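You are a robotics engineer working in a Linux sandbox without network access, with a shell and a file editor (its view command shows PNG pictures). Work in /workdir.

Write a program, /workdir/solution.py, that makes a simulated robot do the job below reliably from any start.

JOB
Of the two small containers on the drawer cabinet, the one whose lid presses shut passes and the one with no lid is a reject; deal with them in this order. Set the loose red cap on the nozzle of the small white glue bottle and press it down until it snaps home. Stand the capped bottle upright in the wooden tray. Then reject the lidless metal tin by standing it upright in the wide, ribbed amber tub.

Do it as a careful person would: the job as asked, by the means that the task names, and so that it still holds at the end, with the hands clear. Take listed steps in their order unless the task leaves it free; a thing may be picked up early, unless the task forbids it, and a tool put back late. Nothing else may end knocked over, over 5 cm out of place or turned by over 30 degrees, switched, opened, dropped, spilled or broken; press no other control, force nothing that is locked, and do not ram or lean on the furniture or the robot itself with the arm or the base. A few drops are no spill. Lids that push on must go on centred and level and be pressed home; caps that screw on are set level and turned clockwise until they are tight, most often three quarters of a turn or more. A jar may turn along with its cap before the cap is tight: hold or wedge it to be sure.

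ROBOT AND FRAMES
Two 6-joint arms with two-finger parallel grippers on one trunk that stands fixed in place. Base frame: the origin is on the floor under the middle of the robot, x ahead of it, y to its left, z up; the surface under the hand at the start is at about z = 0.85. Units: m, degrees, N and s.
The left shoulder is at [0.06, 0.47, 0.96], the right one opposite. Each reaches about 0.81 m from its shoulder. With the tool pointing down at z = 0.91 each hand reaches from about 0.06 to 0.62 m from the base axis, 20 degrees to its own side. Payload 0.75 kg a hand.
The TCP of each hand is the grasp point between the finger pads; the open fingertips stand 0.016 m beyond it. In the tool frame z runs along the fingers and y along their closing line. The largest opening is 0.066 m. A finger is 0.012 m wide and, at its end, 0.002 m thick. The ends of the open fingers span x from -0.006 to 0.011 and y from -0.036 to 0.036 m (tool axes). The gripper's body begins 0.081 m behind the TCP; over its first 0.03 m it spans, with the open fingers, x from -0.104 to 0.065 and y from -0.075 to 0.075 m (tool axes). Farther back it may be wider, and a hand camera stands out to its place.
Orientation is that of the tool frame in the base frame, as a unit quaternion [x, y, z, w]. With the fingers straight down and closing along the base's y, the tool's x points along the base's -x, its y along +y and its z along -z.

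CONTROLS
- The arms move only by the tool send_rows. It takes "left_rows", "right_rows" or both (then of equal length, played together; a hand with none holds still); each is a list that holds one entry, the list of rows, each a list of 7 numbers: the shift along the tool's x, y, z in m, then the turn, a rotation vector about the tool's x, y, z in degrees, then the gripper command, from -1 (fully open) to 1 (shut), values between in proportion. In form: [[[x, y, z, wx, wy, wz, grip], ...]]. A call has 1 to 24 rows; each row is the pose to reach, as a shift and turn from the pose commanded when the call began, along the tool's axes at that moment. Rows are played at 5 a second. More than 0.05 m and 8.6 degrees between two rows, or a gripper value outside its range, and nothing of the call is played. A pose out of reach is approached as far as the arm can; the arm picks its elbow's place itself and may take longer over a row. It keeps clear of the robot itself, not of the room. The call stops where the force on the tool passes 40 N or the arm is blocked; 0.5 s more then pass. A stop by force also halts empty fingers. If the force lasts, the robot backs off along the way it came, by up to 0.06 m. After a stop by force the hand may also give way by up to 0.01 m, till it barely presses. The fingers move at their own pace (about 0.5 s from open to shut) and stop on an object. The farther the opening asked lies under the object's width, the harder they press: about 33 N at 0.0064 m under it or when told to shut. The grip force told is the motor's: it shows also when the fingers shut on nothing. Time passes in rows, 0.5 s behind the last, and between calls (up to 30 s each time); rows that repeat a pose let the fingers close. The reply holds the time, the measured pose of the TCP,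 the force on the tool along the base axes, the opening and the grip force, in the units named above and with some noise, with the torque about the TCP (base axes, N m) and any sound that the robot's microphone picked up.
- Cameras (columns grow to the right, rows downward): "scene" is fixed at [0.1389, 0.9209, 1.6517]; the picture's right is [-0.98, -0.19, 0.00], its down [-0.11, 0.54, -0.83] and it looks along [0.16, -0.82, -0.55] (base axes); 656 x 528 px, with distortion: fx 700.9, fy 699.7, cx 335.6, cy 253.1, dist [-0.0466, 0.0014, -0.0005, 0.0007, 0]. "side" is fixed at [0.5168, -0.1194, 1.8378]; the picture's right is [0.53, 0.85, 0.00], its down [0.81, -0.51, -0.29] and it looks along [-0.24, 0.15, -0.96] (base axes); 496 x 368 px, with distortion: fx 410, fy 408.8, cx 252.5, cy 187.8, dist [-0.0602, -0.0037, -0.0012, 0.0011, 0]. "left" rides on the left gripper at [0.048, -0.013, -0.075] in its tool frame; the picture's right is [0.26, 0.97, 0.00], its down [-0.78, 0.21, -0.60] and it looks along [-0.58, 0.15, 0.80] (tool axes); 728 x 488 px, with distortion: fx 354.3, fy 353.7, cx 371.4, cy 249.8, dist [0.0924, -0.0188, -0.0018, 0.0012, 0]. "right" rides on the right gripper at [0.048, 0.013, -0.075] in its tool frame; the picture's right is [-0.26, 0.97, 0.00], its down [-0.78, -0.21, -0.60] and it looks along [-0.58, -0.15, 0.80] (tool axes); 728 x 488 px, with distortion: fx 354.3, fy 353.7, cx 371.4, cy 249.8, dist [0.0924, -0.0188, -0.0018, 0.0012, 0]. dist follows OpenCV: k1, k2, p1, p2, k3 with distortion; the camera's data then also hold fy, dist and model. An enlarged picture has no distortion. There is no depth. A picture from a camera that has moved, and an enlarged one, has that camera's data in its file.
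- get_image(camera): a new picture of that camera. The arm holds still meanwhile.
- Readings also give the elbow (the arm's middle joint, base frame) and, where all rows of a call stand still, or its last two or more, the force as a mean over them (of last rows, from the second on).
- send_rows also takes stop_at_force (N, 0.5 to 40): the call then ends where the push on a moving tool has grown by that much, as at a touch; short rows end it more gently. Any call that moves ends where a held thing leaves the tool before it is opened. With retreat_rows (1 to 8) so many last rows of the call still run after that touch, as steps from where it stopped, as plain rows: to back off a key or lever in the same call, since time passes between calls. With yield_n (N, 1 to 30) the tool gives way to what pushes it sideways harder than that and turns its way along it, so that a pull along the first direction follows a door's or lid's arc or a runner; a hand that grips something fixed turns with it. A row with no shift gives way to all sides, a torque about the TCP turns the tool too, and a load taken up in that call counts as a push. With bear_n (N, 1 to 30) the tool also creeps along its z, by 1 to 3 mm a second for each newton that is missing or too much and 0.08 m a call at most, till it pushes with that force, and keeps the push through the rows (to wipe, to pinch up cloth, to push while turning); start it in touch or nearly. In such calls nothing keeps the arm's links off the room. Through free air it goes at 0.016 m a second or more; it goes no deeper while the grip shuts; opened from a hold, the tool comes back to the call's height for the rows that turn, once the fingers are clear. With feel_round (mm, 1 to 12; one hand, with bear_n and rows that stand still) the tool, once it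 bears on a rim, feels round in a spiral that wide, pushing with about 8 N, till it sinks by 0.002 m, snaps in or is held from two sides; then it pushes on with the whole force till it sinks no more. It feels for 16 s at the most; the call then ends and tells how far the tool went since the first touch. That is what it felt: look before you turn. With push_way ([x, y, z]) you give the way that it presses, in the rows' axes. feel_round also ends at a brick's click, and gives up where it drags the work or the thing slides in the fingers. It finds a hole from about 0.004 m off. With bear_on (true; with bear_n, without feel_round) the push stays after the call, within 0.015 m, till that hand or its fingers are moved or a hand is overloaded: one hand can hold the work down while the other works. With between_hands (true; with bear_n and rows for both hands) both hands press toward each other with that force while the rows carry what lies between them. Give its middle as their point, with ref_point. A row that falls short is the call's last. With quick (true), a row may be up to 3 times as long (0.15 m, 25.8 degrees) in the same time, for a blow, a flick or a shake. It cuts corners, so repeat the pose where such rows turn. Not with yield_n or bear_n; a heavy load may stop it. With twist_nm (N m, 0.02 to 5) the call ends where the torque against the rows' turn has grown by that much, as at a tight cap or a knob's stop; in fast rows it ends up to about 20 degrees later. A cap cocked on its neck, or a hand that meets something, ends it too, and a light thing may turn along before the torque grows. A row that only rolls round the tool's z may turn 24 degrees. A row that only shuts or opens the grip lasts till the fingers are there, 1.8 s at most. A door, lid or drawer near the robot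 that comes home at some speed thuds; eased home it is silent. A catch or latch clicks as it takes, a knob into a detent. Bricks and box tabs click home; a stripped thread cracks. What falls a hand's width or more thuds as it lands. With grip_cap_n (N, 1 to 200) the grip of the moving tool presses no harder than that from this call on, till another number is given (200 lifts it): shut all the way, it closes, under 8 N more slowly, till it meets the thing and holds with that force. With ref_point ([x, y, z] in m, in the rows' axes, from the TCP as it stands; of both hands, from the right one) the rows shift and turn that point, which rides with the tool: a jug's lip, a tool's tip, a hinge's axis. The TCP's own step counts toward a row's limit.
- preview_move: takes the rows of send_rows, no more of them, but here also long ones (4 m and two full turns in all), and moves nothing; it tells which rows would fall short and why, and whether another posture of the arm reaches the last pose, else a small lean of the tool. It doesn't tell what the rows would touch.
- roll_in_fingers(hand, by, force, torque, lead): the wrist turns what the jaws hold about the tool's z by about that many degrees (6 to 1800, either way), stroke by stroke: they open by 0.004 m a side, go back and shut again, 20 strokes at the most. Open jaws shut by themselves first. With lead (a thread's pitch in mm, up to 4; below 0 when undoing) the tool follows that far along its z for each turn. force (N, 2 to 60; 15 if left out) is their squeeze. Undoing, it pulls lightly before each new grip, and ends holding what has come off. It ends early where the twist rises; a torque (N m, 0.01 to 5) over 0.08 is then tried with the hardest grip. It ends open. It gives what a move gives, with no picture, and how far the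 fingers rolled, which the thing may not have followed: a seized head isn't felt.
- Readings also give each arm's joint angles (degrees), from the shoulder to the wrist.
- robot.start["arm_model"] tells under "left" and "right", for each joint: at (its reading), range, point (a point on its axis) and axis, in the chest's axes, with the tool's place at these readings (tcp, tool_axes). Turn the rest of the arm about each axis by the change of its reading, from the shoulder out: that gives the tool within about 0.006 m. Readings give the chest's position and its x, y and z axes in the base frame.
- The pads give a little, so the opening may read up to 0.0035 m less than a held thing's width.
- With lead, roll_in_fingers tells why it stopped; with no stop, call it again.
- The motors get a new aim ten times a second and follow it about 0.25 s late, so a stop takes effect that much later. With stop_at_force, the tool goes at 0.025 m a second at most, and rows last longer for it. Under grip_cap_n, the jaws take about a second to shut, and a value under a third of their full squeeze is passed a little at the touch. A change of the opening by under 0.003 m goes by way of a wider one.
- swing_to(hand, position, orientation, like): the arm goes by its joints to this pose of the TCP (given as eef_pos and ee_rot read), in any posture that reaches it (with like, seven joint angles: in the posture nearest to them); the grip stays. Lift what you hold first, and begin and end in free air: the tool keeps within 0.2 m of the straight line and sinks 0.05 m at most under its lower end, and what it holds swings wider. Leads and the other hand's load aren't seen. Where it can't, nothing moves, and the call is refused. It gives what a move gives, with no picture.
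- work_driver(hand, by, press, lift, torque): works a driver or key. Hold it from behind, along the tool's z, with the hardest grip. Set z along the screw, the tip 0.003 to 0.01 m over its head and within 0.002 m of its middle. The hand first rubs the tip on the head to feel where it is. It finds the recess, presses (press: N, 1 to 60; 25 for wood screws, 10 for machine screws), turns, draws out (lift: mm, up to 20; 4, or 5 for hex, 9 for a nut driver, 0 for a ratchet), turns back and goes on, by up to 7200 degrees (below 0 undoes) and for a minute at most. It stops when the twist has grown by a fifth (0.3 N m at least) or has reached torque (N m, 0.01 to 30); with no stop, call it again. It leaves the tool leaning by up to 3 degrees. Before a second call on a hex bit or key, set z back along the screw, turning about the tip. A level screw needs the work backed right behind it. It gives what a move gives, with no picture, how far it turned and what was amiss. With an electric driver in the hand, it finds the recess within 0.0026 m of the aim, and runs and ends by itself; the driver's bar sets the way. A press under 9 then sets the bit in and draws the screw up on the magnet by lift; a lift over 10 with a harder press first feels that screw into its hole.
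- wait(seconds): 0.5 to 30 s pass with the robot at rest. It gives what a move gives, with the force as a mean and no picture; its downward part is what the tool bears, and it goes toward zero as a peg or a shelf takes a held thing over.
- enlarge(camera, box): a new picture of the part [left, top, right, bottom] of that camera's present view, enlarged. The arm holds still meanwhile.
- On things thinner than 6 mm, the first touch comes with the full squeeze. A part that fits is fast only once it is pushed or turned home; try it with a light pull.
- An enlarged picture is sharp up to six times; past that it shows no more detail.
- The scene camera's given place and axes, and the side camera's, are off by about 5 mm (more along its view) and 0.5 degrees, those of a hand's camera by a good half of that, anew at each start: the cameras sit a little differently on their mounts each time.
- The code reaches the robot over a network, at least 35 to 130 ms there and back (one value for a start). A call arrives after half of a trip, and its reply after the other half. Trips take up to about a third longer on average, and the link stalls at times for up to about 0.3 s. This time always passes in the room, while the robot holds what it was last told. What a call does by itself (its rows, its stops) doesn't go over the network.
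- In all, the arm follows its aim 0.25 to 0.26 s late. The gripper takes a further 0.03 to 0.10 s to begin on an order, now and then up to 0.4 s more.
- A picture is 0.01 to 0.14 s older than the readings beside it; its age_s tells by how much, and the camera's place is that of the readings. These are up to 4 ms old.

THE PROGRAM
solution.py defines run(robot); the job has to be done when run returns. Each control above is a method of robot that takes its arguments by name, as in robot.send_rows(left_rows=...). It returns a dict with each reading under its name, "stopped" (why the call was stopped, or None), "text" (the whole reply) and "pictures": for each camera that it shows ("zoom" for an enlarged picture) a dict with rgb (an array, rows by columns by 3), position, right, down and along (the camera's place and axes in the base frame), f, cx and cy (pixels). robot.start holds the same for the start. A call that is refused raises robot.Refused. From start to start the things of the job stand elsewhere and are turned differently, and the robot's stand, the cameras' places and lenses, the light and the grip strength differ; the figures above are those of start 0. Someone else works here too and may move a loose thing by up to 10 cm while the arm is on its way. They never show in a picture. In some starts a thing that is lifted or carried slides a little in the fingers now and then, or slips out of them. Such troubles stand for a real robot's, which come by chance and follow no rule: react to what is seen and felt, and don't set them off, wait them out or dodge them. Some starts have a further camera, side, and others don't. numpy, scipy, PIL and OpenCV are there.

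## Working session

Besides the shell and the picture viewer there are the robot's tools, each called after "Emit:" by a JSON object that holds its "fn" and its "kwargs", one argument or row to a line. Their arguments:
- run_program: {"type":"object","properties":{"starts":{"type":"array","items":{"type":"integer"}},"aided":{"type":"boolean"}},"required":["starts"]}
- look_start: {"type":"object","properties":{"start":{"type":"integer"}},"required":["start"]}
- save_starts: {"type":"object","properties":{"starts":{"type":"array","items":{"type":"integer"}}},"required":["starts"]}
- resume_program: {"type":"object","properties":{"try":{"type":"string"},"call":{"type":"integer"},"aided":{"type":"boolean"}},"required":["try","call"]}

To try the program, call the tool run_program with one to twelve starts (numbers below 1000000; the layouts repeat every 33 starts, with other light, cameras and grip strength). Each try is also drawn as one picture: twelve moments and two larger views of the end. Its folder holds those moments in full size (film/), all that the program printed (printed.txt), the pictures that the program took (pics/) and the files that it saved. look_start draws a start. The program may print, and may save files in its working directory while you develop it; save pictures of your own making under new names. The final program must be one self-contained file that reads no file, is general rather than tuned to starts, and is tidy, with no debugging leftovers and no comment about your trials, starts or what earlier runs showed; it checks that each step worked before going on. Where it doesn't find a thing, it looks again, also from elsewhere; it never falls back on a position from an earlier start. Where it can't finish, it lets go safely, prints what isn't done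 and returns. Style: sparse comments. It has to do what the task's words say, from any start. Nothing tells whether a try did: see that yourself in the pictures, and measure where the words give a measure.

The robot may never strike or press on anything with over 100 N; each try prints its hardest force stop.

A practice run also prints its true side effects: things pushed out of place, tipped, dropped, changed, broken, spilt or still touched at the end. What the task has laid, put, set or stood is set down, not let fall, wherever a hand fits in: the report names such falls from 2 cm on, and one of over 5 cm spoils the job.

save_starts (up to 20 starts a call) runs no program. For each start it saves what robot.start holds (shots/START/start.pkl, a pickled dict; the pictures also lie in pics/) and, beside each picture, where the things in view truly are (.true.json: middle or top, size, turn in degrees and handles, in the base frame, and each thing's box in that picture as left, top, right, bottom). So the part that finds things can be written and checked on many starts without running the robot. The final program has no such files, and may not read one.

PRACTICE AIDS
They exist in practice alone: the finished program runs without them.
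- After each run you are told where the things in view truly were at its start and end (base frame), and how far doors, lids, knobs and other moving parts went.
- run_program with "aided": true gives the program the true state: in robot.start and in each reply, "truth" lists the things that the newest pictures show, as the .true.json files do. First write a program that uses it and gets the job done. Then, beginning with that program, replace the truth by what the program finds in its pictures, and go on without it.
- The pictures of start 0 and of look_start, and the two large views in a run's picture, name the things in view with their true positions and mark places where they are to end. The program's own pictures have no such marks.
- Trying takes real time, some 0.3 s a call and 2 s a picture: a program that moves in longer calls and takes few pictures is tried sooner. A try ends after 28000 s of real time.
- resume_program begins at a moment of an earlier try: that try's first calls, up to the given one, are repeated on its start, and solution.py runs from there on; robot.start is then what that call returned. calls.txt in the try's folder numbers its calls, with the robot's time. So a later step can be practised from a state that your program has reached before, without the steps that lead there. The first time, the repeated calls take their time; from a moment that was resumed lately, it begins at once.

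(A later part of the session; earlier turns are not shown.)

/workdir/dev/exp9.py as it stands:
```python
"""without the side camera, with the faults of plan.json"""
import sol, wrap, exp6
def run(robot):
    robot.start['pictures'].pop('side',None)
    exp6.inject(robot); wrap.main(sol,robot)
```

```bash
cd /workdir; ls; ls src dev; wc -l src/*.py; cat solution.py
```

```text
dev
pics
runs
shots
solution.py
src
src_old1
src_old2
src_old3
src_old4
src_old5
src_old6
start0
v
dev:
C1.pkl
C2.pkl
D.pkl
F1.pkl
F2.pkl
RUNS
__pycache__
audit.py
bench.py
build.sh
camtruth.py
col.py
common.py
exp1.py
exp2.py
exp3.py
exp4.py
exp5.py
exp6.py
exp7.py
exp8.py
exp9.py
fallback_021.py
fallback_038.py
final.py
fing.py
kin.py
lg.sh
meas.py
plan.json
rd.py
replay.py
sh.py
shapefit.py
sol.py
stub.sh
sub.py
sum.sh
t_66.py
t_b2.py
t_bench.py
t_cam.py
t_cam2.py
t_dry.py
t_e4.py
t_e5.py
t_edge.py
t_edge2.py
t_edge3.py
t_edge4.py
t_edge5.py
t_end.py
t_fall.py
t_fing.py
t_first.py
t_hand.py
t_j.py
t_j2.py
t_model.py
t_mv.py
t_off.py
t_plan.py
t_r.py
t_search.py
t_show.py
t_stiff.py
t_stop.py
t_sv.py
t_sv2.py
t_tr.py
t_tr3.py
t_tr4.py
t_tray.py
t_tray2.py
t_tub.py
t_z.py
tk.py
viz.py
wrap.py

src:
a_geom.py
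b_shapes.py
c_view.py
d_search.py
e_bodies.py
f_arm.py
g_rig.py
h_plan.py
i_job.py
  208 src/a_geom.py
  144 src/b_shapes.py
  185 src/c_view.py
  164 src/d_search.py
  109 src/e_bodies.py
  119 src/f_arm.py
  219 src/g_rig.py
  238 src/h_plan.py
  550 src/i_job.py
 1936 total
import sys; sys.path.insert(0,'/workdir/dev')
from exp9 import run
```

```bash
cd /workdir; cat src/g_rig.py
```

```text
# ---------------------------------------------------------------- looking

class Rig:
    """The robot with its cameras, and all that is known about the things."""

    def __init__(self, robot):
        self.robot, self.filter, self.heard, self.bench = robot, Filter(), "", BENCH
        slots = iter(SLOTS)
        self.arms = {hand: Arm(self, hand, next(slots)) for hand in SIDE}
        self.things = [Thing(next(slots), shape) for shape in (TUB, TRAY, TIN, BOTTLE, CAP)]
        self.tub, self.tray, self.tin, self.bottle, self.cap = self.things
        for arm in self.arms.values():
            arm.read(robot.start)
            self.filter.reset(arm.slot, Arm.ERROR)
        pictures = robot.start["pictures"]
        self.cameras = {name: Camera(next(slots), name, pictures[name], self.arms.get(name))
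                        for name in ("scene", "side", "left", "right") if name in pictures}
        for camera in self.cameras.values():
            self.filter.reset(camera.slot, freedom(0.004, 0.3) if camera.arm else freedom(0.007, 0.5))

    def call(self, control, **arguments):
        reply = getattr(self.robot, control)(**arguments)
        self.heard += reply.get("heard") or ""
        if not reply.get("pictures"):
            for arm in self.arms.values():
                arm.read(reply)
        return reply

    def view(self, camera, things=()):
        """A new picture, enlarged round the things if any, placed as well as is known and with the robot masked."""
        if things:
            camera.lens.pose = camera.pose
            box = camera.lens.box_round(np.vstack([self.surroundings(camera, thing) for thing in things]))
            picture = self.call("enlarge", camera=camera.name, box=box)["pictures"]["zoom"]
        else:
            picture = self.call("get_image", camera=camera.name)["pictures"][camera.name]
        view = View(picture, camera.lens.wood)
        if camera.arm:
            joints = inverse(camera.name, view.pose * camera.told.inv(), camera.arm.joints)
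            if joints is not None and np.abs(joints - camera.arm.joints).max() < 1:
                camera.arm.moved_to(joints)
        return self.masked(view, camera)

    def surroundings(self, camera, thing):
        margin = 0.003 + 2 * self.blur(camera, thing)
        hull = thing.pose(thing.shape.hull())
        return np.vstack([hull + margin * way for way in np.vstack([camera.pose.R.T[:2], -camera.pose.R.T[:2]])])

    def masked(self, view, camera):
        view.pose, view.open = camera.pose, view.frame
        for arm in self.arms.values():
            parts = arm.tool(hand_parts(arm.hand, arm.opening))
            for part in parts[:2] if arm is camera.arm else parts:
                view.hide(part, 0.0005 + min(1.5 * self.blur(camera, arm), 0.003))
            if arm is not camera.arm:
                for centre, radius in zip(*arm_balls(arm.hand, arm.joints + arm.offsets)):
                    view.hide(centre + block(*[(-0.55 * radius, 0.55 * radius)] * 3), 0)
        return view

    def calibrate(self, camera, view):
        """Place a hand's camera by how it sees its own open fingers."""
        fit = find_fingers(view, camera.arm.tool, camera.arm.opening)
        camera.calibrated = fit.support > 0.93
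        if camera.calibrated:
            camera.local = fit.pose.inv() * view.pose
            self.filter.reset(camera.slot, freedom(0.0004, 0.2))

    def other(self, arm):
        return self.arms["left" if arm.hand == "right" else "right"]

    def known(self):
        return [thing for thing in self.things if thing.local]

    def others(self, thing):
        return [(t.shape, t.pose) for t in self.known() if t is not thing]

    def relation(self, camera, thing):
        return thing.motion(thing.middle) - camera.motion(thing.middle)

    def blur(self, camera, thing):
        """How far across the camera's view the thing may be from where it is expected."""
        across = camera.pose.R[:, :2].T
        return np.sqrt(np.linalg.eigvalsh(self.filter.doubt(across @ self.relation(camera, thing)[:3])).max())

    def in_sight(self, view, camera, thing, share=0.22):
        held = thing.arm and thing.arm is camera.arm
        return outline(view, thing.shape, thing.pose, self.others(thing))[3] > (0.5 if held else 1) * share

    def would_see(self, camera, thing, share=0.22):
        return self.in_sight(self.masked(camera.lens, camera), camera, thing, share)

    def learn(self, H, miss, noise):
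        step = self.filter.update(H, miss, noise)
        for body in [*self.arms.values(), *self.cameras.values(), *self.known()]:
            body.correct(step[body.slot])

    def absorb(self, view, camera, thing, fit):
        self.learn(self.relation(camera, thing), *measurement(view, thing, fit))
        self.masked(view, camera)

    def slack(self, camera, thing):
        """The covariance of what may have slipped unnoticed between the camera and the thing."""
        slack = Filter()
        slack.loosen(thing.slot, thing.play)
        for arm in {camera.arm, thing.arm} - {None} if camera.arm is not thing.arm else ():
            slack.loosen(arm.slot, Arm.ERROR / 2)
        return slack.spread

    def surprise(self, view, camera, thing, fit, slack=0):
        miss, noise = measurement(view, thing, fit)
        H = self.relation(camera, thing)
        spread = H @ (self.filter.spread + slack * self.slack(camera, thing)) @ H.T + noise
        return np.sqrt(miss @ np.linalg.solve(spread, miss))

    def confirm(self, view, camera, thing):
        """Fit the thing near where it is expected; says whether it is there."""
        shape, pose, others = thing.shape, thing.pose, self.others(thing)
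        off = self.blur(camera, thing)
        doubt = 4 * self.filter.doubt(self.relation(camera, thing)) + freedom(0.002, 1.5)
        fit = refine(view, shape, pose, doubt, min(2 * off + 0.001, 0.3 * shape.radius + 0.001), others)
        fit.colour = colour_scores(view, shape, likeness(view, shape), fit.pose.p[None], fit.pose.R, 0.1)[0]
        surprise = lambda fit, slack=0: self.surprise(view, camera, thing, fit, slack) if fit.support else np.inf
        judge = lambda fit: fit.merit * (1 - 0.4 * ramp(surprise(fit), 2, 7))
        sure = fit.support > 0.78 and surprise(fit) < 3
        if not sure:
            found = search(view, shape, thing.middle, 3 * off + 0.004 + 0.3 * shape.radius, [pose.R], doubt, others,
                           view.pose.R[:, :2].T, judge)
            fit = max(fit, found, key=judge)
        self.trace(view, camera, thing, fit)
        if not sure and (fit.support < 0.45 or fit.colour < 0.12):
            return False
        if fit.support < 0.62 + 0.18 * ramp(surprise(fit), 2.5, 6):
            return surprise(fit) < 4
        for slack in (0.002, 0.02, 0.1, 0.3, 1, 3):
            if surprise(fit, slack) < (2.5 if slack < 3 else 4):
                self.filter.spread += slack * self.slack(camera, thing)
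                self.absorb(view, camera, thing, fit)
                return True
        return False

    def trace(self, *a):
        pass

    def note(self, *a):
        pass

    def look(self, camera, things=()):
        """Confirm these things in an enlarged picture, or all in a whole one; says for each in sight if it is there."""
        view = self.view(camera, things)
        return {thing: self.confirm(view, camera, thing) for thing in things or self.known()
                if self.in_sight(view, camera, thing)}

    def on_bench(self, points):
        """How far points lie within the edges of the cabinet's top."""
        return (BENCH_HALF - np.abs(points - self.bench)[..., :2]).min(-1)

    def off_neighbour(self, points):
        """How far points are from the space over the next table, where tall things stand."""
        corner = self.bench + [0.08 - BENCH_HALF[0], BENCH_HALF[1] + 0.1, 0.2]
        return np.linalg.norm(np.maximum((points - corner) * [-1, -1, 1], 0), axis=-1)

    def floor(self, thing, point):
        """The height of what the thing would rest on at this point."""
        for box in (self.tub, self.tray):
            if box.local and thing not in (self.tub, self.tray) and box.shape.margin(box.pose.inv()(point)) > 0:
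                return TABLE + box.shape.floor
        return TABLE

    def put(self, thing, pose, sigma):
        """Take the thing as resting in the pose nearest to this one, give or take sigma metres."""
        middle, shape = pose(thing.pivot), thing.shape
        if lies(pose.R):
            R = pointing(np.degrees(np.arctan2(pose.axis[1], pose.axis[0])), 90)
            doubt = freedom([sigma, sigma, 0.1 * shape.radius], [3, 3, 10])
        else:
            R = align(pose.axis, np.sign(pose.axis[2]) * UP) @ pose.R
            doubt = freedom([sigma, sigma, 0.0003], [0.1, 0.1, 10])
        middle[2] = self.floor(thing, middle) + rest_height(shape, R)
        thing.local, thing.arm = Pose(middle - R @ thing.pivot, R), None
        self.filter.reset(thing.slot, doubt)

    def take(self, thing, arm):
        """From now on the thing rides with the arm."""
        relative = np.kron(np.eye(2), arm.tool.R.T) @ (thing.motion(thing.middle) - arm.motion(thing.middle))
        self.filter.redefine(thing.slot, relative)
        self.filter.loosen(thing.slot, freedom([0.0007, 0.002, 0.0007], [3, 0.7, 3]))
        thing.local, thing.arm = arm.tool.inv() * thing.pose, arm
        if thing.shape is CAP or not thing.upright:
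            H = np.zeros((2, STATE))
            H[0, thing.slot][1], H[1, thing.slot][3:] = 1, np.cross(thing.local.axis, [0, 1, 0])
            self.learn(H, -np.array([thing.local(thing.pivot)[1], thing.local.axis[1]]), np.diag([0.0004, 0.008]) ** 2)

    def lose(self, thing):
        if thing.local:
            thing.fallen |= bool(thing.arm)
            thing.last, thing.local, thing.arm = thing.middle, None, None

    def seek(self, view, camera, thing, middle, spread, attitudes):
        """Search the bench top round this point for the thing; a lying one may have rolled onto the next table."""
        lying = lies(attitudes[0])
        half = BENCH_HALF + 0.03
        edges = self.bench[:2] - half, self.bench[:2] + half + [0, 0.11 * lying]
        low, high = np.maximum(middle[:2] - spread, edges[0]), np.minimum(middle[:2] + spread, edges[1])
        lean = 3 if camera.arm or lying else 0.3
        doubt = freedom([0.02, 0.02, 0.012 if camera.arm else 0.004], [lean, lean, 10])
        middle = np.r_[(low + high) / 2, TABLE + rest_height(thing.shape, attitudes[0])]
        if np.max(spread) < 0.05:
            middle[2] += self.floor(thing, middle) - TABLE
        supported = lambda fit: np.array_equal(at := fit.pose(thing.pivot)[:2], np.clip(at, *edges))
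        fit = search(view, thing.shape, middle, np.maximum((high - low) / 2, 0.01), attitudes, doubt, self.others(thing),
                     judge=lambda fit: fit.credit * supported(fit))
        self.trace(view, camera, thing, fit)
        return fit if supported(fit) else Fit(fit.pose)

    def adopt(self, view, camera, thing, fit):
        self.put(thing, fit.pose, 0.05)
        self.absorb(view, camera, thing, fit)
```

```bash
cd /workdir; sed -n 1,290p src/i_job.py
```

```text
# ---------------------------------------------------------------- finding things

class Lookout:
    def __init__(self, rig, plan):
        self.rig, self.plan = rig, plan

    def survey(self):
        rig = self.rig
        views = {camera: View(rig.robot.start["pictures"][name]) for name, camera in rig.cameras.items()}
        for camera, view in views.items():
            if camera.arm:
                rig.calibrate(camera, view)
                camera.arm.anchor()
            rig.masked(view, camera)
        scene = rig.cameras["scene"]
        rig.bench = find_bench(views)
        for thing in rig.things:
            self.spot(views[scene], scene, thing, rig.bench, BENCH_HALF + 0.01, False)
        for camera, view in views.items():
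            for thing in rig.known():
                if camera is not scene and rig.in_sight(view, camera, thing):
                    rig.confirm(view, camera, thing)
        for camera in views:
            for tilt in (15, 0, 30):
                if camera.arm and not camera.calibrated:
                    self.plan.travel(camera.arm, Pose([0.33, -0.2 * SIDE[camera.name], 1.1], pointing(0, tilt)))
                    view = rig.view(camera)
                    view.open = view.frame
                    rig.calibrate(camera, view)

    def visit(self, point, farther=False, **wishes):
        """Take an empty hand's camera to a place from which it sees the point; gives that camera, or None."""
        rig, plan = self.rig, self.plan
        for arm in sorted(rig.arms.values(), key=lambda arm: np.linalg.norm(shoulder(arm.hand) - point), reverse=farther):
            if not plan.load(arm):
                plan.make_way(arm)
                if tool := plan.lookout(arm, point, **wishes):
                    plan.travel(arm, tool)
                    return rig.cameras[arm.hand]

    def viewpoints(self, point, roam):
        """The cameras as they stand, then the empty hands taken to places from which they see more."""
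        rig = self.rig
        yield from rig.cameras.values()
        places = [point, *(box.middle for box in (rig.tub, rig.tray) if box.local),
                  *(rig.bench + block((-0.17, 0.02), (0.19, 0, -0.19), (0,)))]
        for place in places if roam else ():
            if camera := self.visit(np.r_[place[:2], TABLE + 0.03], distances=(0.34, 0.4)):
                yield camera
                yield rig.cameras["scene"]

    def spot(self, view, camera, thing, middle, spread, lying):
        """Search this picture for the thing, and take what an enlarged one bears out."""
        rig, attitudes = self.rig, attitudes_of(thing.shape, lying)
        fit = rig.seek(view, camera, thing, middle, spread, attitudes)
        if fit.credit > 0.3:
            spread = max(0.02, 0.5 * thing.shape.radius)
            rig.put(thing, fit.pose, spread / 2)
            closer = rig.view(camera, [thing])
            fit = rig.seek(closer, camera, thing, fit.pose(thing.pivot), spread, [thing.pose.R] if lying else attitudes)
            if fit.support > 0.6 and fit.credit > 0.35:
                rig.adopt(closer, camera, thing, fit)
                if not (lying or thing.fallen) or self.inspect(thing):
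                    return True
            thing.local = None
        return False

    def inspect(self, thing):
        """See from close by and from elsewhere how a fallen thing rests; says whether that has become clear."""
        rig, shape = self.rig, thing.shape
        for farther in (False, True):
            near = self.visit(thing.middle, farther, tilts=(15, 0, 30, -15), ignored=[thing], axis=thing.pose.axis)
            views = {camera: rig.view(camera, [thing]) for camera in rig.cameras.values()
                     if camera is near or rig.would_see(camera, thing, 0.5)}
            fits = max(({camera: rig.seek(view, camera, thing, thing.middle, 0.025, attitudes_of(shape, lying))
                         for camera, view in views.items()} for lying in (False, True)),
                       key=lambda fits: sum(fit.credit for fit in fits.values()))
            found = [camera for camera, fit in fits.items() if fit.support > 0.6 and fit.credit > 0.25]
            if not found:
                return False
            best = max(found, key=lambda camera: fits[camera].support + 0.2 * (camera is near))
            rig.adopt(views[best], best, thing, fits[best])
            there = [best] + [camera for camera in views if camera is not best and rig.confirm(views[camera], camera, thing)]
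            if len(there) < min(len(views), 2):
                return False
            if shape not in MOUTH or self.tell_ends(thing, [views[camera] for camera in there]):
                return True
        return thing.upright

    def tell_ends(self, thing, views):
        """Turn the thing's model so that its mouth, which has a sharp rim, is where the pictures show it."""
        shape, pose, votes = thing.shape, thing.pose, 0.0
        for view in views:
            for way, height in ((-1, 0.0), (1, shape.height)):
                if 0.22 < way * unit(view.pose.p - pose(height * UP)) @ pose.axis < 0.8:
                    sharpness = rim_sharpness(view, shape, pose, height, self.rig.others(thing))
                    self.rig.note("end", way * pose.axis, way * unit(view.pose.p - pose(height * UP)) @ pose.axis, sharpness, view.f)
                    if sharpness is not None:
                        votes += way * MOUTH[shape] * np.clip(np.log(sharpness / 0.13 + 1e-3), -0.7, 0.7)
        if votes < -0.3:
            thing.local = pose * Pose(shape.height * UP, rot_y(np.pi))
        return abs(votes) > 0.3

    def locate(self, thing, roam=True):
        """Search for a thing that is not where it was; says whether it is found."""
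        rig = self.rig
        rig.lose(thing)
        everywhere = (rig.bench, BENCH_HALF + 0.12)
        areas = [everywhere] if thing.last is None else [(thing.last, 0.13), everywhere]
        for count, camera in enumerate(self.viewpoints(areas[0][0], roam)):
            view = rig.view(camera)
            may_lie = thing not in (rig.tub, rig.tray) and (thing.fallen or count >= len(rig.cameras))
            for area in areas if roam else areas[:1]:
                if any(self.spot(view, camera, thing, *area, lying) for lying in (False, True)[:1 + may_lie]):
                    return True
        return False

    def verify(self, thing, first=None):
        """Whether a camera shows the thing where it is expected; None if none has it in sight."""
        rig, verdict = self.rig, None
        for camera in sorted(rig.cameras.values(), key=lambda camera: camera is not first):
            if rig.would_see(camera, thing):
                if rig.look(camera, [thing]).get(thing):
                    return True
                verdict = False
        return verdict

    def expect(self, thing, first=None):
        if self.verify(thing, first) is False:
            if not thing.arm:
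                self.rig.lose(thing)
            raise Trouble(f"the {thing.shape.name} is not where it was")

    def keep_track(self, camera):
        """Look over everything in sight, and find again what has been moved."""
        rig = self.rig
        for thing, there in rig.look(camera).items():
            if not there and not thing.arm and not self.verify(thing, camera):
                old, plain = thing.pose, any(rig.would_see(c, thing, 0.7) for c in rig.cameras.values())
                if not self.locate(thing, roam=False):
                    if plain:
                        raise Trouble(f"the {thing.shape.name} is not where it was")
                    rig.put(thing, old, 0.02)


# ---------------------------------------------------------------- handling things

class Hands:
    def __init__(self, rig, plan, eyes):
        self.rig, self.plan, self.eyes = rig, plan, eyes

    def inside(self, thing, box, drop=0.0):
        step = 0.035 if box.shape is TRAY else 0.01
        grid = block(*[np.arange(-3, 4) * step] * 2, (0,))
        offsets = [p for p in grid if box.shape.margin(p) > thing.shape.radius + 0.012]
        spots = [(0.002 * np.linalg.norm(p) / step, Pose(box.pose(p + (box.shape.floor + drop) * UP))) for p in offsets]
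        return Aim(spots, 0.028 + box.shape.height - box.shape.floor - drop, 12)

    def free_spots(self, thing, attitudes=(np.eye(3),), drop=0.0):
        """Clear places on the bench, the roomiest and nearest first."""
        rig, shape, spots = self.rig, thing.shape, []
        for R in attitudes:
            for x, y, z in rig.bench + block(np.arange(-0.21, 0.03, 0.03), np.arange(-0.24, 0.25, 0.03), (0,)):
                middle = np.array([x, y, z + drop + rest_height(shape, R)])
                spot = Pose(middle - R @ thing.pivot, R)
                hull = spot(shape.hull())
                room = min(other.distance(pose.inv()(hull)).min() for other, pose in rig.others(thing))
                if room > 0.012 and rig.on_bench(hull).min() > 0.025:
                    spots.append((0.02 * np.linalg.norm(middle - thing.middle) + 0.25 * max(0.06 - room, 0), spot))
        return sorted(spots, key=lambda spot: spot[0])

    def pick(self, thing, arm, grip, stance):
        rig, plan, eyes, camera = self.rig, self.plan, self.eyes, self.rig.cameras[arm.hand]
        planned = thing.pose

        def goal(back):
            tool = stance.turned(align(planned.axis, thing.pose.axis), planned.p).shifted(thing.pose.p - planned.p)
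            return tool.shifted(back * way_out(tool))

        plan.make_way(arm)
        if abs(arm.opening - FULL_OPEN) > 0.003:
            arm.set_opening(FULL_OPEN)
        for back in (0.13, 0.06):
            plan.travel(arm, goal(back))
            eyes.keep_track(camera)
            eyes.expect(thing, camera)
            if np.linalg.norm(thing.pose.p - planned.p) > 0.025:
                raise Trouble(f"the {thing.shape.name} has been moved")
        arm.set_opening(grip.opening)
        for back, within in ((0.025, 0.003), (0, 0.001)):
            if plan.clearance(arm, goal(0), grip.opening, [thing]) < 0:
                raise Trouble(f"there is no room at the {thing.shape.name}")
            for _ in range(4):
                plan.settle(arm, goal(back), within)
                eyes.expect(thing, camera)
                if arm.tool.gap(goal(back))[0] < 1.8 * within:
                    break
        arm.set_opening(0, grip_cap_n=grip.squeeze)
        rig.note("grip", arm.opening, grip.width)
        if not max(grip.width - 0.005, 0.0009) < arm.opening < grip.width + 0.004:
            raise Trouble(f"the grip on the {thing.shape.name} has failed")
        rig.take(thing, arm)
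        plan.slide(arm, arm.tool.shifted(0.02 * UP), 0.006, learn=False)
        eyes.expect(thing, camera)

    def way_to(self, thing, aims):
        """The first aim that the held thing can reach, with the stance there."""
        for aim in aims:
            if stance := self.plan.stance(thing.arm, thing, thing.local, thing.arm.opening + 0.016, aim)[1]:
                return aim, stance
        return None, None

    def holding(self, thing, stance, pose):
        """The tool pose, headed like the stance, that has the held thing's foot and axis as in this pose."""
        now = stance * thing.local
        return stance.turned(align(now.axis, pose.axis), now.p).shifted(pose.p - now.p)

    def set_down(self, thing, aims, box=None):
        """Set the held thing down at the first aim that it can reach; aims is called anew as things move."""
        plan, eyes, arm = self.plan, self.eyes, thing.arm
        camera = self.rig.cameras[arm.hand]
        plan.make_way(arm)
        for count in range(5):
            aim, stance = self.way_to(thing, aims())
            if not stance:
                raise Trouble(f"there is no way to set the {thing.shape.name} down")
            spot = stance * thing.local
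            goal = lambda height: self.holding(thing, stance, spot.shifted(height * UP))
            if count and np.linalg.norm((thing.pose.p - spot.p)[:2]) < 0.012 and arm.tool.gap(stance)[1] < 30:
                break
            plan.travel(arm, goal(aim.rise))
            eyes.expect(thing, camera)
            eyes.keep_track(camera)
            if box:
                eyes.expect(box, camera)
        for height in (aim.rise - 0.008, 0.012):
            plan.slide(arm, goal(height))
            eyes.expect(thing, camera)
        self.touch_down(thing, goal)

    def touch_down(self, thing, goal):
        """Lower the thing till the arm is held up by it or the hand has no more room, and let go."""
        arm = thing.arm
        try:
            for depth in (0.002, 0.005, 0.009, 0.013, 0.018, 0.024, 0.03):
                if depth > 0.002 and self.plan.clearance(arm, goal(-depth), arm.opening, [thing]) < -0.001:
                    break
                self.plan.slide(arm, goal(-depth), 0.005, learn=False)
                self.rig.note("down", depth, (arm.tool.p - goal(0).p) * 1e3)
                if depth > 0.002 and arm.tool.p[2] - goal(-depth).p[2] > 0.002:
                    break
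        except Stopped:
            if arm.tool.p[2] - goal(0).p[2] > 0.003:
                raise
        self.release(thing)

    def release(self, thing):
        arm, pose = thing.arm, thing.pose
        arm.set_opening(arm.opening + 0.016, grip_cap_n=200)
        self.rig.put(thing, pose, 0.008)
        thing.fallen = False
        self.plan.slide(arm, arm.tool.shifted(0.05 * way_out(arm.tool)), learn=False)

    def put_aside(self, thing):
        self.set_down(thing, lambda: (Aim(self.free_spots(thing, attitudes, drop)[:24], 0.028) for drop in (0, 0.008, 0.016)
                                      for attitudes in ([np.eye(3)], attitudes_of(BOTTLE, True)[::6])))

    def shift(self, thing, serves, attitudes=(np.eye(3),)):
        """Move a thing to a clear place on the bench from which the job can go on; says whether there is one."""
        here, good = thing.local, []
        for R in attitudes:
            spots = self.free_spots(thing, [R])
            for cost, spot in spots[:2] + spots[2:34:8]:
                thing.local = spot
                good += [(cost, spot)] if serves() else []
                thing.local = here
            if choice := good and self.plan.choose(thing, Aim(good, 0.028)):
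                self.pick(thing, *choice)
                self.set_down(thing, lambda: [Aim(good, 0.028)])
                return True
        return False

    def make_room(self, thing, serves):
        """Shift the thing, or else the tin, which may be in its way."""
        return self.shift(thing, serves) or thing is not self.rig.tin and self.shift(self.rig.tin, serves)

    def stand_up(self, thing):
        """Stand a fallen thing on the bench, or else lay it with its top toward the robot, so that the next try can."""
```

```bash
cd /workdir; sed -n 290,560p src/i_job.py
```

```text
        """Stand a fallen thing on the bench, or else lay it with its top toward the robot, so that the next try can."""
        standing = lambda: Aim(self.free_spots(thing)[:40:4], 0.028)
        choose = lambda: self.plan.choose(thing, standing())
        if choice := choose():
            self.pick(thing, *choice)
            self.set_down(thing, lambda: [standing()])
        elif not self.shift(thing, choose, [pointing(yaw, 90) for yaw in (135, 225, 180)]):
            raise Trouble(f"there is no way to stand the {thing.shape.name} up")

    def fetch(self, thing, choose):
        """Pick the thing in the way that choose gives, or else stand it up or move it; says whether it is held."""
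        if choice := choose():
            self.pick(thing, *choice)
        elif not thing.upright:
            self.stand_up(thing)
        elif not self.make_room(thing, choose):
            raise Trouble(f"there is no way to bring the {thing.shape.name} to its place")
        return bool(thing.arm)


# ---------------------------------------------------------------- the job

class Job:
    def __init__(self, robot):
        self.rig = Rig(robot)
        self.plan = Planner(self.rig)
        self.eyes = Lookout(self.rig, self.plan)
        self.hands = Hands(self.rig, self.plan, self.eyes)
        self.cappings = 0

    def seat(self):
        """Where the cap's mouth is in the bottle's frame."""
        return self.rig.bottle.pose.inv()(self.rig.cap.pose.p)

    def nozzle(self):
        return Aim([(0, Pose(self.rig.bottle.pose([0, 0, SEAT])))], 0.05, meant=[self.rig.bottle])

    def watch_capping(self, arm):
        rig, own, seen = self.rig, self.rig.cameras[arm.hand], False
        self.eyes.expect(rig.cap, own)
        for camera in rig.cameras.values():
            if camera.name != "side" and rig.would_see(camera, rig.bottle):
                seen |= rig.look(camera, [rig.bottle] + [rig.cap] * (camera is not own)).get(rig.bottle, False)
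        rig.note("seat", self.seat() * 1e3, angle(rig.cap.pose.axis, UP))
        if not seen:
            self.eyes.expect(rig.bottle, own)

    def fetch_cap(self):
        rig, hands = self.rig, self.hands
        choose = lambda: self.plan.choose(rig.cap, self.nozzle())
        capping = lambda: any(self.plan.stance(arm, rig.cap, grip.held, grip.opening, self.nozzle(), 0.004)[1]
                              for grip in standing_grips(CAP) for arm in rig.arms.values())
        if not rig.bottle.upright:
            hands.stand_up(rig.bottle)
        elif capping():
            hands.fetch(rig.cap, choose)
        elif not hands.make_room(rig.bottle, capping):
            raise Trouble("there is no way to the nozzle")

    def cap_bottle(self):
        rig, plan, eyes, hands = self.rig, self.plan, self.eyes, self.hands
        cap, bottle = rig.cap, rig.bottle
        if not cap.arm:
            return self.fetch_cap()
        arm, helper, aimed = cap.arm, rig.other(cap.arm), bottle.pose.p
        stance = bottle.upright and hands.way_to(cap, [self.nozzle()])[1]
        if not stance:
            return hands.put_aside(cap)
        if self.cappings >= 2:
            return self.begin_anew()
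        goal = lambda height: hands.holding(cap, stance, Pose(bottle.pose([0, 0, height])))

        def steady():
            if np.linalg.norm(bottle.pose.p - aimed) > 0.025 or not bottle.upright:
                raise Trouble("the bottle has been moved")

        plan.make_way(arm)
        plan.travel(arm, goal(BOTTLE.height + 0.035))
        eyes.keep_track(rig.cameras[arm.hand])
        steady()
        tool = plan.lookout(helper, bottle.pose([0, 0, 0.075]), tilts=(35, 20, 45), ignored=[bottle, cap])
        if tool:
            plan.travel(helper, tool)
            eyes.keep_track(rig.cameras[helper.hand])
        self.watch_capping(arm)
        for _ in range(5):
            steady()
            plan.settle(arm, goal(BOTTLE.height + 0.007), 0.0018)
            self.watch_capping(arm)
            if np.linalg.norm(self.seat()[:2]) < 0.003 and angle(cap.pose.axis, UP) < 1.8:
                break
        self.cappings += 1
        for _ in range(3):
            steady()
            if self.thread(arm):
                break
            self.watch_capping(arm)
        else:
            raise Trouble("the cap does not go over the nozzle")
        rig.heard = ""
        try:
            self.press(arm, goal)
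        finally:
            if "snap" in rig.heard:
                self.join(arm)
        self.pull(arm)

    def begin_anew(self):
        """A cap that will not go on is held otherwise than it seems: put it down, to be looked at afresh."""
        self.hands.put_aside(self.rig.cap)
        self.rig.lose(self.rig.cap)
        self.rig.cap.fallen, self.cappings = True, 0

    def left_on_nozzle(self):
        """Whether a cap that has left the fingers sits on the nozzle."""
        rig = self.rig
        rig.cap.local = rig.bottle.pose * Pose((SEAT + 0.002) * UP)
        rig.filter.reset(rig.cap.slot, freedom(0.003, 3))
        if not self.eyes.verify(rig.cap) or np.linalg.norm(self.seat()[:2]) > 0.005:
            rig.cap.local = None
        return bool(rig.cap.local)

    def thread(self, arm):
        """Centre the cap just over the nozzle's tip and lower it; says whether it has passed the tip."""
        cap, bottle, hover = self.rig.cap, self.rig.bottle, BOTTLE.height + 0.005
        for _ in range(12):
            if np.linalg.norm(self.seat()[:2]) < 0.0007 and abs(self.seat()[2] - hover) < 0.003:
                break
            arm.nudge(cap.pose.p, bottle.pose(hover * UP) - cap.pose.p)
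            self.rig.note("nudge", self.seat() * 1e3, angle(cap.pose.axis, UP))
        arm.nudge(cap.pose.p, (BOTTLE.height - 0.008 - self.seat()[2]) * UP, learn=False)
        self.rig.note("thread", self.seat() * 1e3, angle(cap.pose.axis, UP))
        if self.seat()[2] < BOTTLE.height - 0.004:
            return True
        arm.nudge(cap.pose.p, (hover + 0.002 - self.seat()[2]) * UP)
        return False

    def press(self, arm, goal):
        """Lower the cap to its seat, then bear on it harder and harder till it snaps."""
        rig = self.rig
        for height in (SEAT + 0.006, SEAT - 0.002):
            self.plan.slide(arm, goal(height), 0.004, learn=False)
            rig.note("press", height, self.seat() * 1e3, rig.heard)
            if "snap" in rig.heard or self.seat()[2] > height + 0.005:
                return
        for force in (3, 6, 10, 15):
            arm.follow([goal(min(self.seat()[2], SEAT) - 0.002)], 0.004, push=-force * UP)
            rig.note("press", force, self.seat() * 1e3, rig.heard)
            if "snap" in rig.heard or abs(self.seat()[2] - SEAT + 0.001) > 0.005 or np.linalg.norm(self.seat()[:2]) > 0.003:
                return

    def hang(self, arm):
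        """Take the bottle as hanging from the held cap."""
        rig = self.rig
        rig.bottle.local, rig.bottle.arm = rig.cap.local * Pose((0, 0, -SEAT)), arm
        rig.filter.reset(rig.bottle.slot, freedom(0.002, 2))

    def join(self, arm):
        rig = self.rig
        self.hang(arm)
        rig.bottle.reshape(CAPPED)
        rig.things.remove(rig.cap)

    def pull(self, arm):
        """Lift the cap; if it is home the bottle comes along."""
        rig, bottle = self.rig, self.rig.bottle
        self.plan.slide(arm, arm.tool.shifted(0.028 * UP), 0.005, learn=False)
        if bottle.shape is not CAPPED:
            if self.eyes.verify(bottle, rig.cameras[arm.hand]) is not False and self.seat()[2] > SEAT + 0.012:
                raise Trouble("the cap has not snapped home")
            resting = bottle.pose
            self.hang(arm)
            if not self.eyes.verify(bottle, rig.cameras[arm.hand]) or self.seat()[2] > SEAT + 0.006:
                rig.put(bottle, resting, 0.005)
                raise Trouble("the cap has not snapped home")
            self.join(arm)
        self.eyes.expect(bottle, rig.cameras[arm.hand])

    def deliver(self, thing, box):
        hands = self.hands
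        aims = lambda: [hands.inside(thing, box, drop) for drop in (0, 0.008, 0.016)]
        choose = lambda: next(filter(None, (self.plan.choose(thing, aim) for aim in aims())), None)
        if thing.arm and not hands.way_to(thing, aims()[:1])[1]:
            hands.put_aside(thing)
        elif thing.arm or hands.fetch(thing, choose):
            hands.set_down(thing, aims, box)
            self.eyes.expect(thing)

    def stands_in(self, thing, box):
        return (thing.local and box.local and not thing.arm and not thing.fallen and thing.upright
                and box.shape.margin(box.pose.inv()(thing.pose.p)) > 0.7 * thing.shape.radius)

    def to_do(self):
        bottle, tray, tin, tub = self.rig.bottle, self.rig.tray, self.rig.tin, self.rig.tub
        steps = [("the cap is not on the bottle", bottle.shape is CAPPED, self.cap_bottle),
                 ("the bottle is not in the tray", self.stands_in(bottle, tray), lambda: self.deliver(bottle, tray)),
                 ("the tin is not in the tub", self.stands_in(tin, tub), lambda: self.deliver(tin, tub))]
        return [(lack, step) for lack, done, step in steps if not done]

    def recover(self):
        """Get the hands clear of whatever they do not hold."""
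        rig, plan = self.rig, self.plan
        rig.call("wait", seconds=2)
        for arm in rig.arms.values():
            for thing in plan.load(arm):
                if arm.opening < 0.0009 or not self.eyes.verify(thing, rig.cameras[arm.hand]):
                    rig.lose(thing)
            if not plan.load(arm) and arm.grip == 1:
                arm.set_opening(arm.opening + 0.018, grip_cap_n=200)
            if arm.tool.p[2] < 1.0:
                plan.slide(arm, arm.tool.shifted(0.04 * (UP if plan.load(arm) else way_out(arm.tool))), learn=False)

    def withdraw(self):
        for arm in self.rig.arms.values():
            for thing in self.plan.load(arm):
                self.hands.put_aside(thing)
        for arm in self.rig.arms.values():
            self.plan.make_way(arm)

    def advance(self):
        """Take the next step; says whether the job is seen to be done."""
        rig = self.rig
        for thing in rig.things:
            if not (thing.local or thing is rig.cap and self.left_on_nozzle() or self.eyes.locate(thing)):
                raise Trouble(f"the {thing.shape.name} is not to be found")
        if self.to_do():
            self.to_do()[0][1]()
            return False
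        self.withdraw()
        for thing in rig.things:
            self.eyes.expect(thing)
        return not self.to_do()

    def persist(self, step, tries):
        """Repeat a step till it is done, recovering from troubles, unless one of them keeps coming back."""
        troubles, troubled = [], False
        for _ in range(tries):
            try:
                if troubled:
                    troubled = False
                    self.recover()
                if step() is not False:
                    return True
            except Exception as trouble:
                print("Trouble:", trouble)
                self.rig.note("error", type(trouble).__name__)
                troubles, troubled = troubles + [str(trouble)], True
                if troubles.count(str(trouble)) > 4:
                    break
        return False

    def do(self):
        self.persist(self.eyes.survey, 3)
        if not self.persist(self.advance, 40):
            self.persist(lambda: (self.recover(), self.withdraw()), 4)
            for lack in [lack for lack, _ in self.to_do()] or ["the result could not be checked"]:
                print("Not done:", lack)


def run(robot):
    Job(robot).do()
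```

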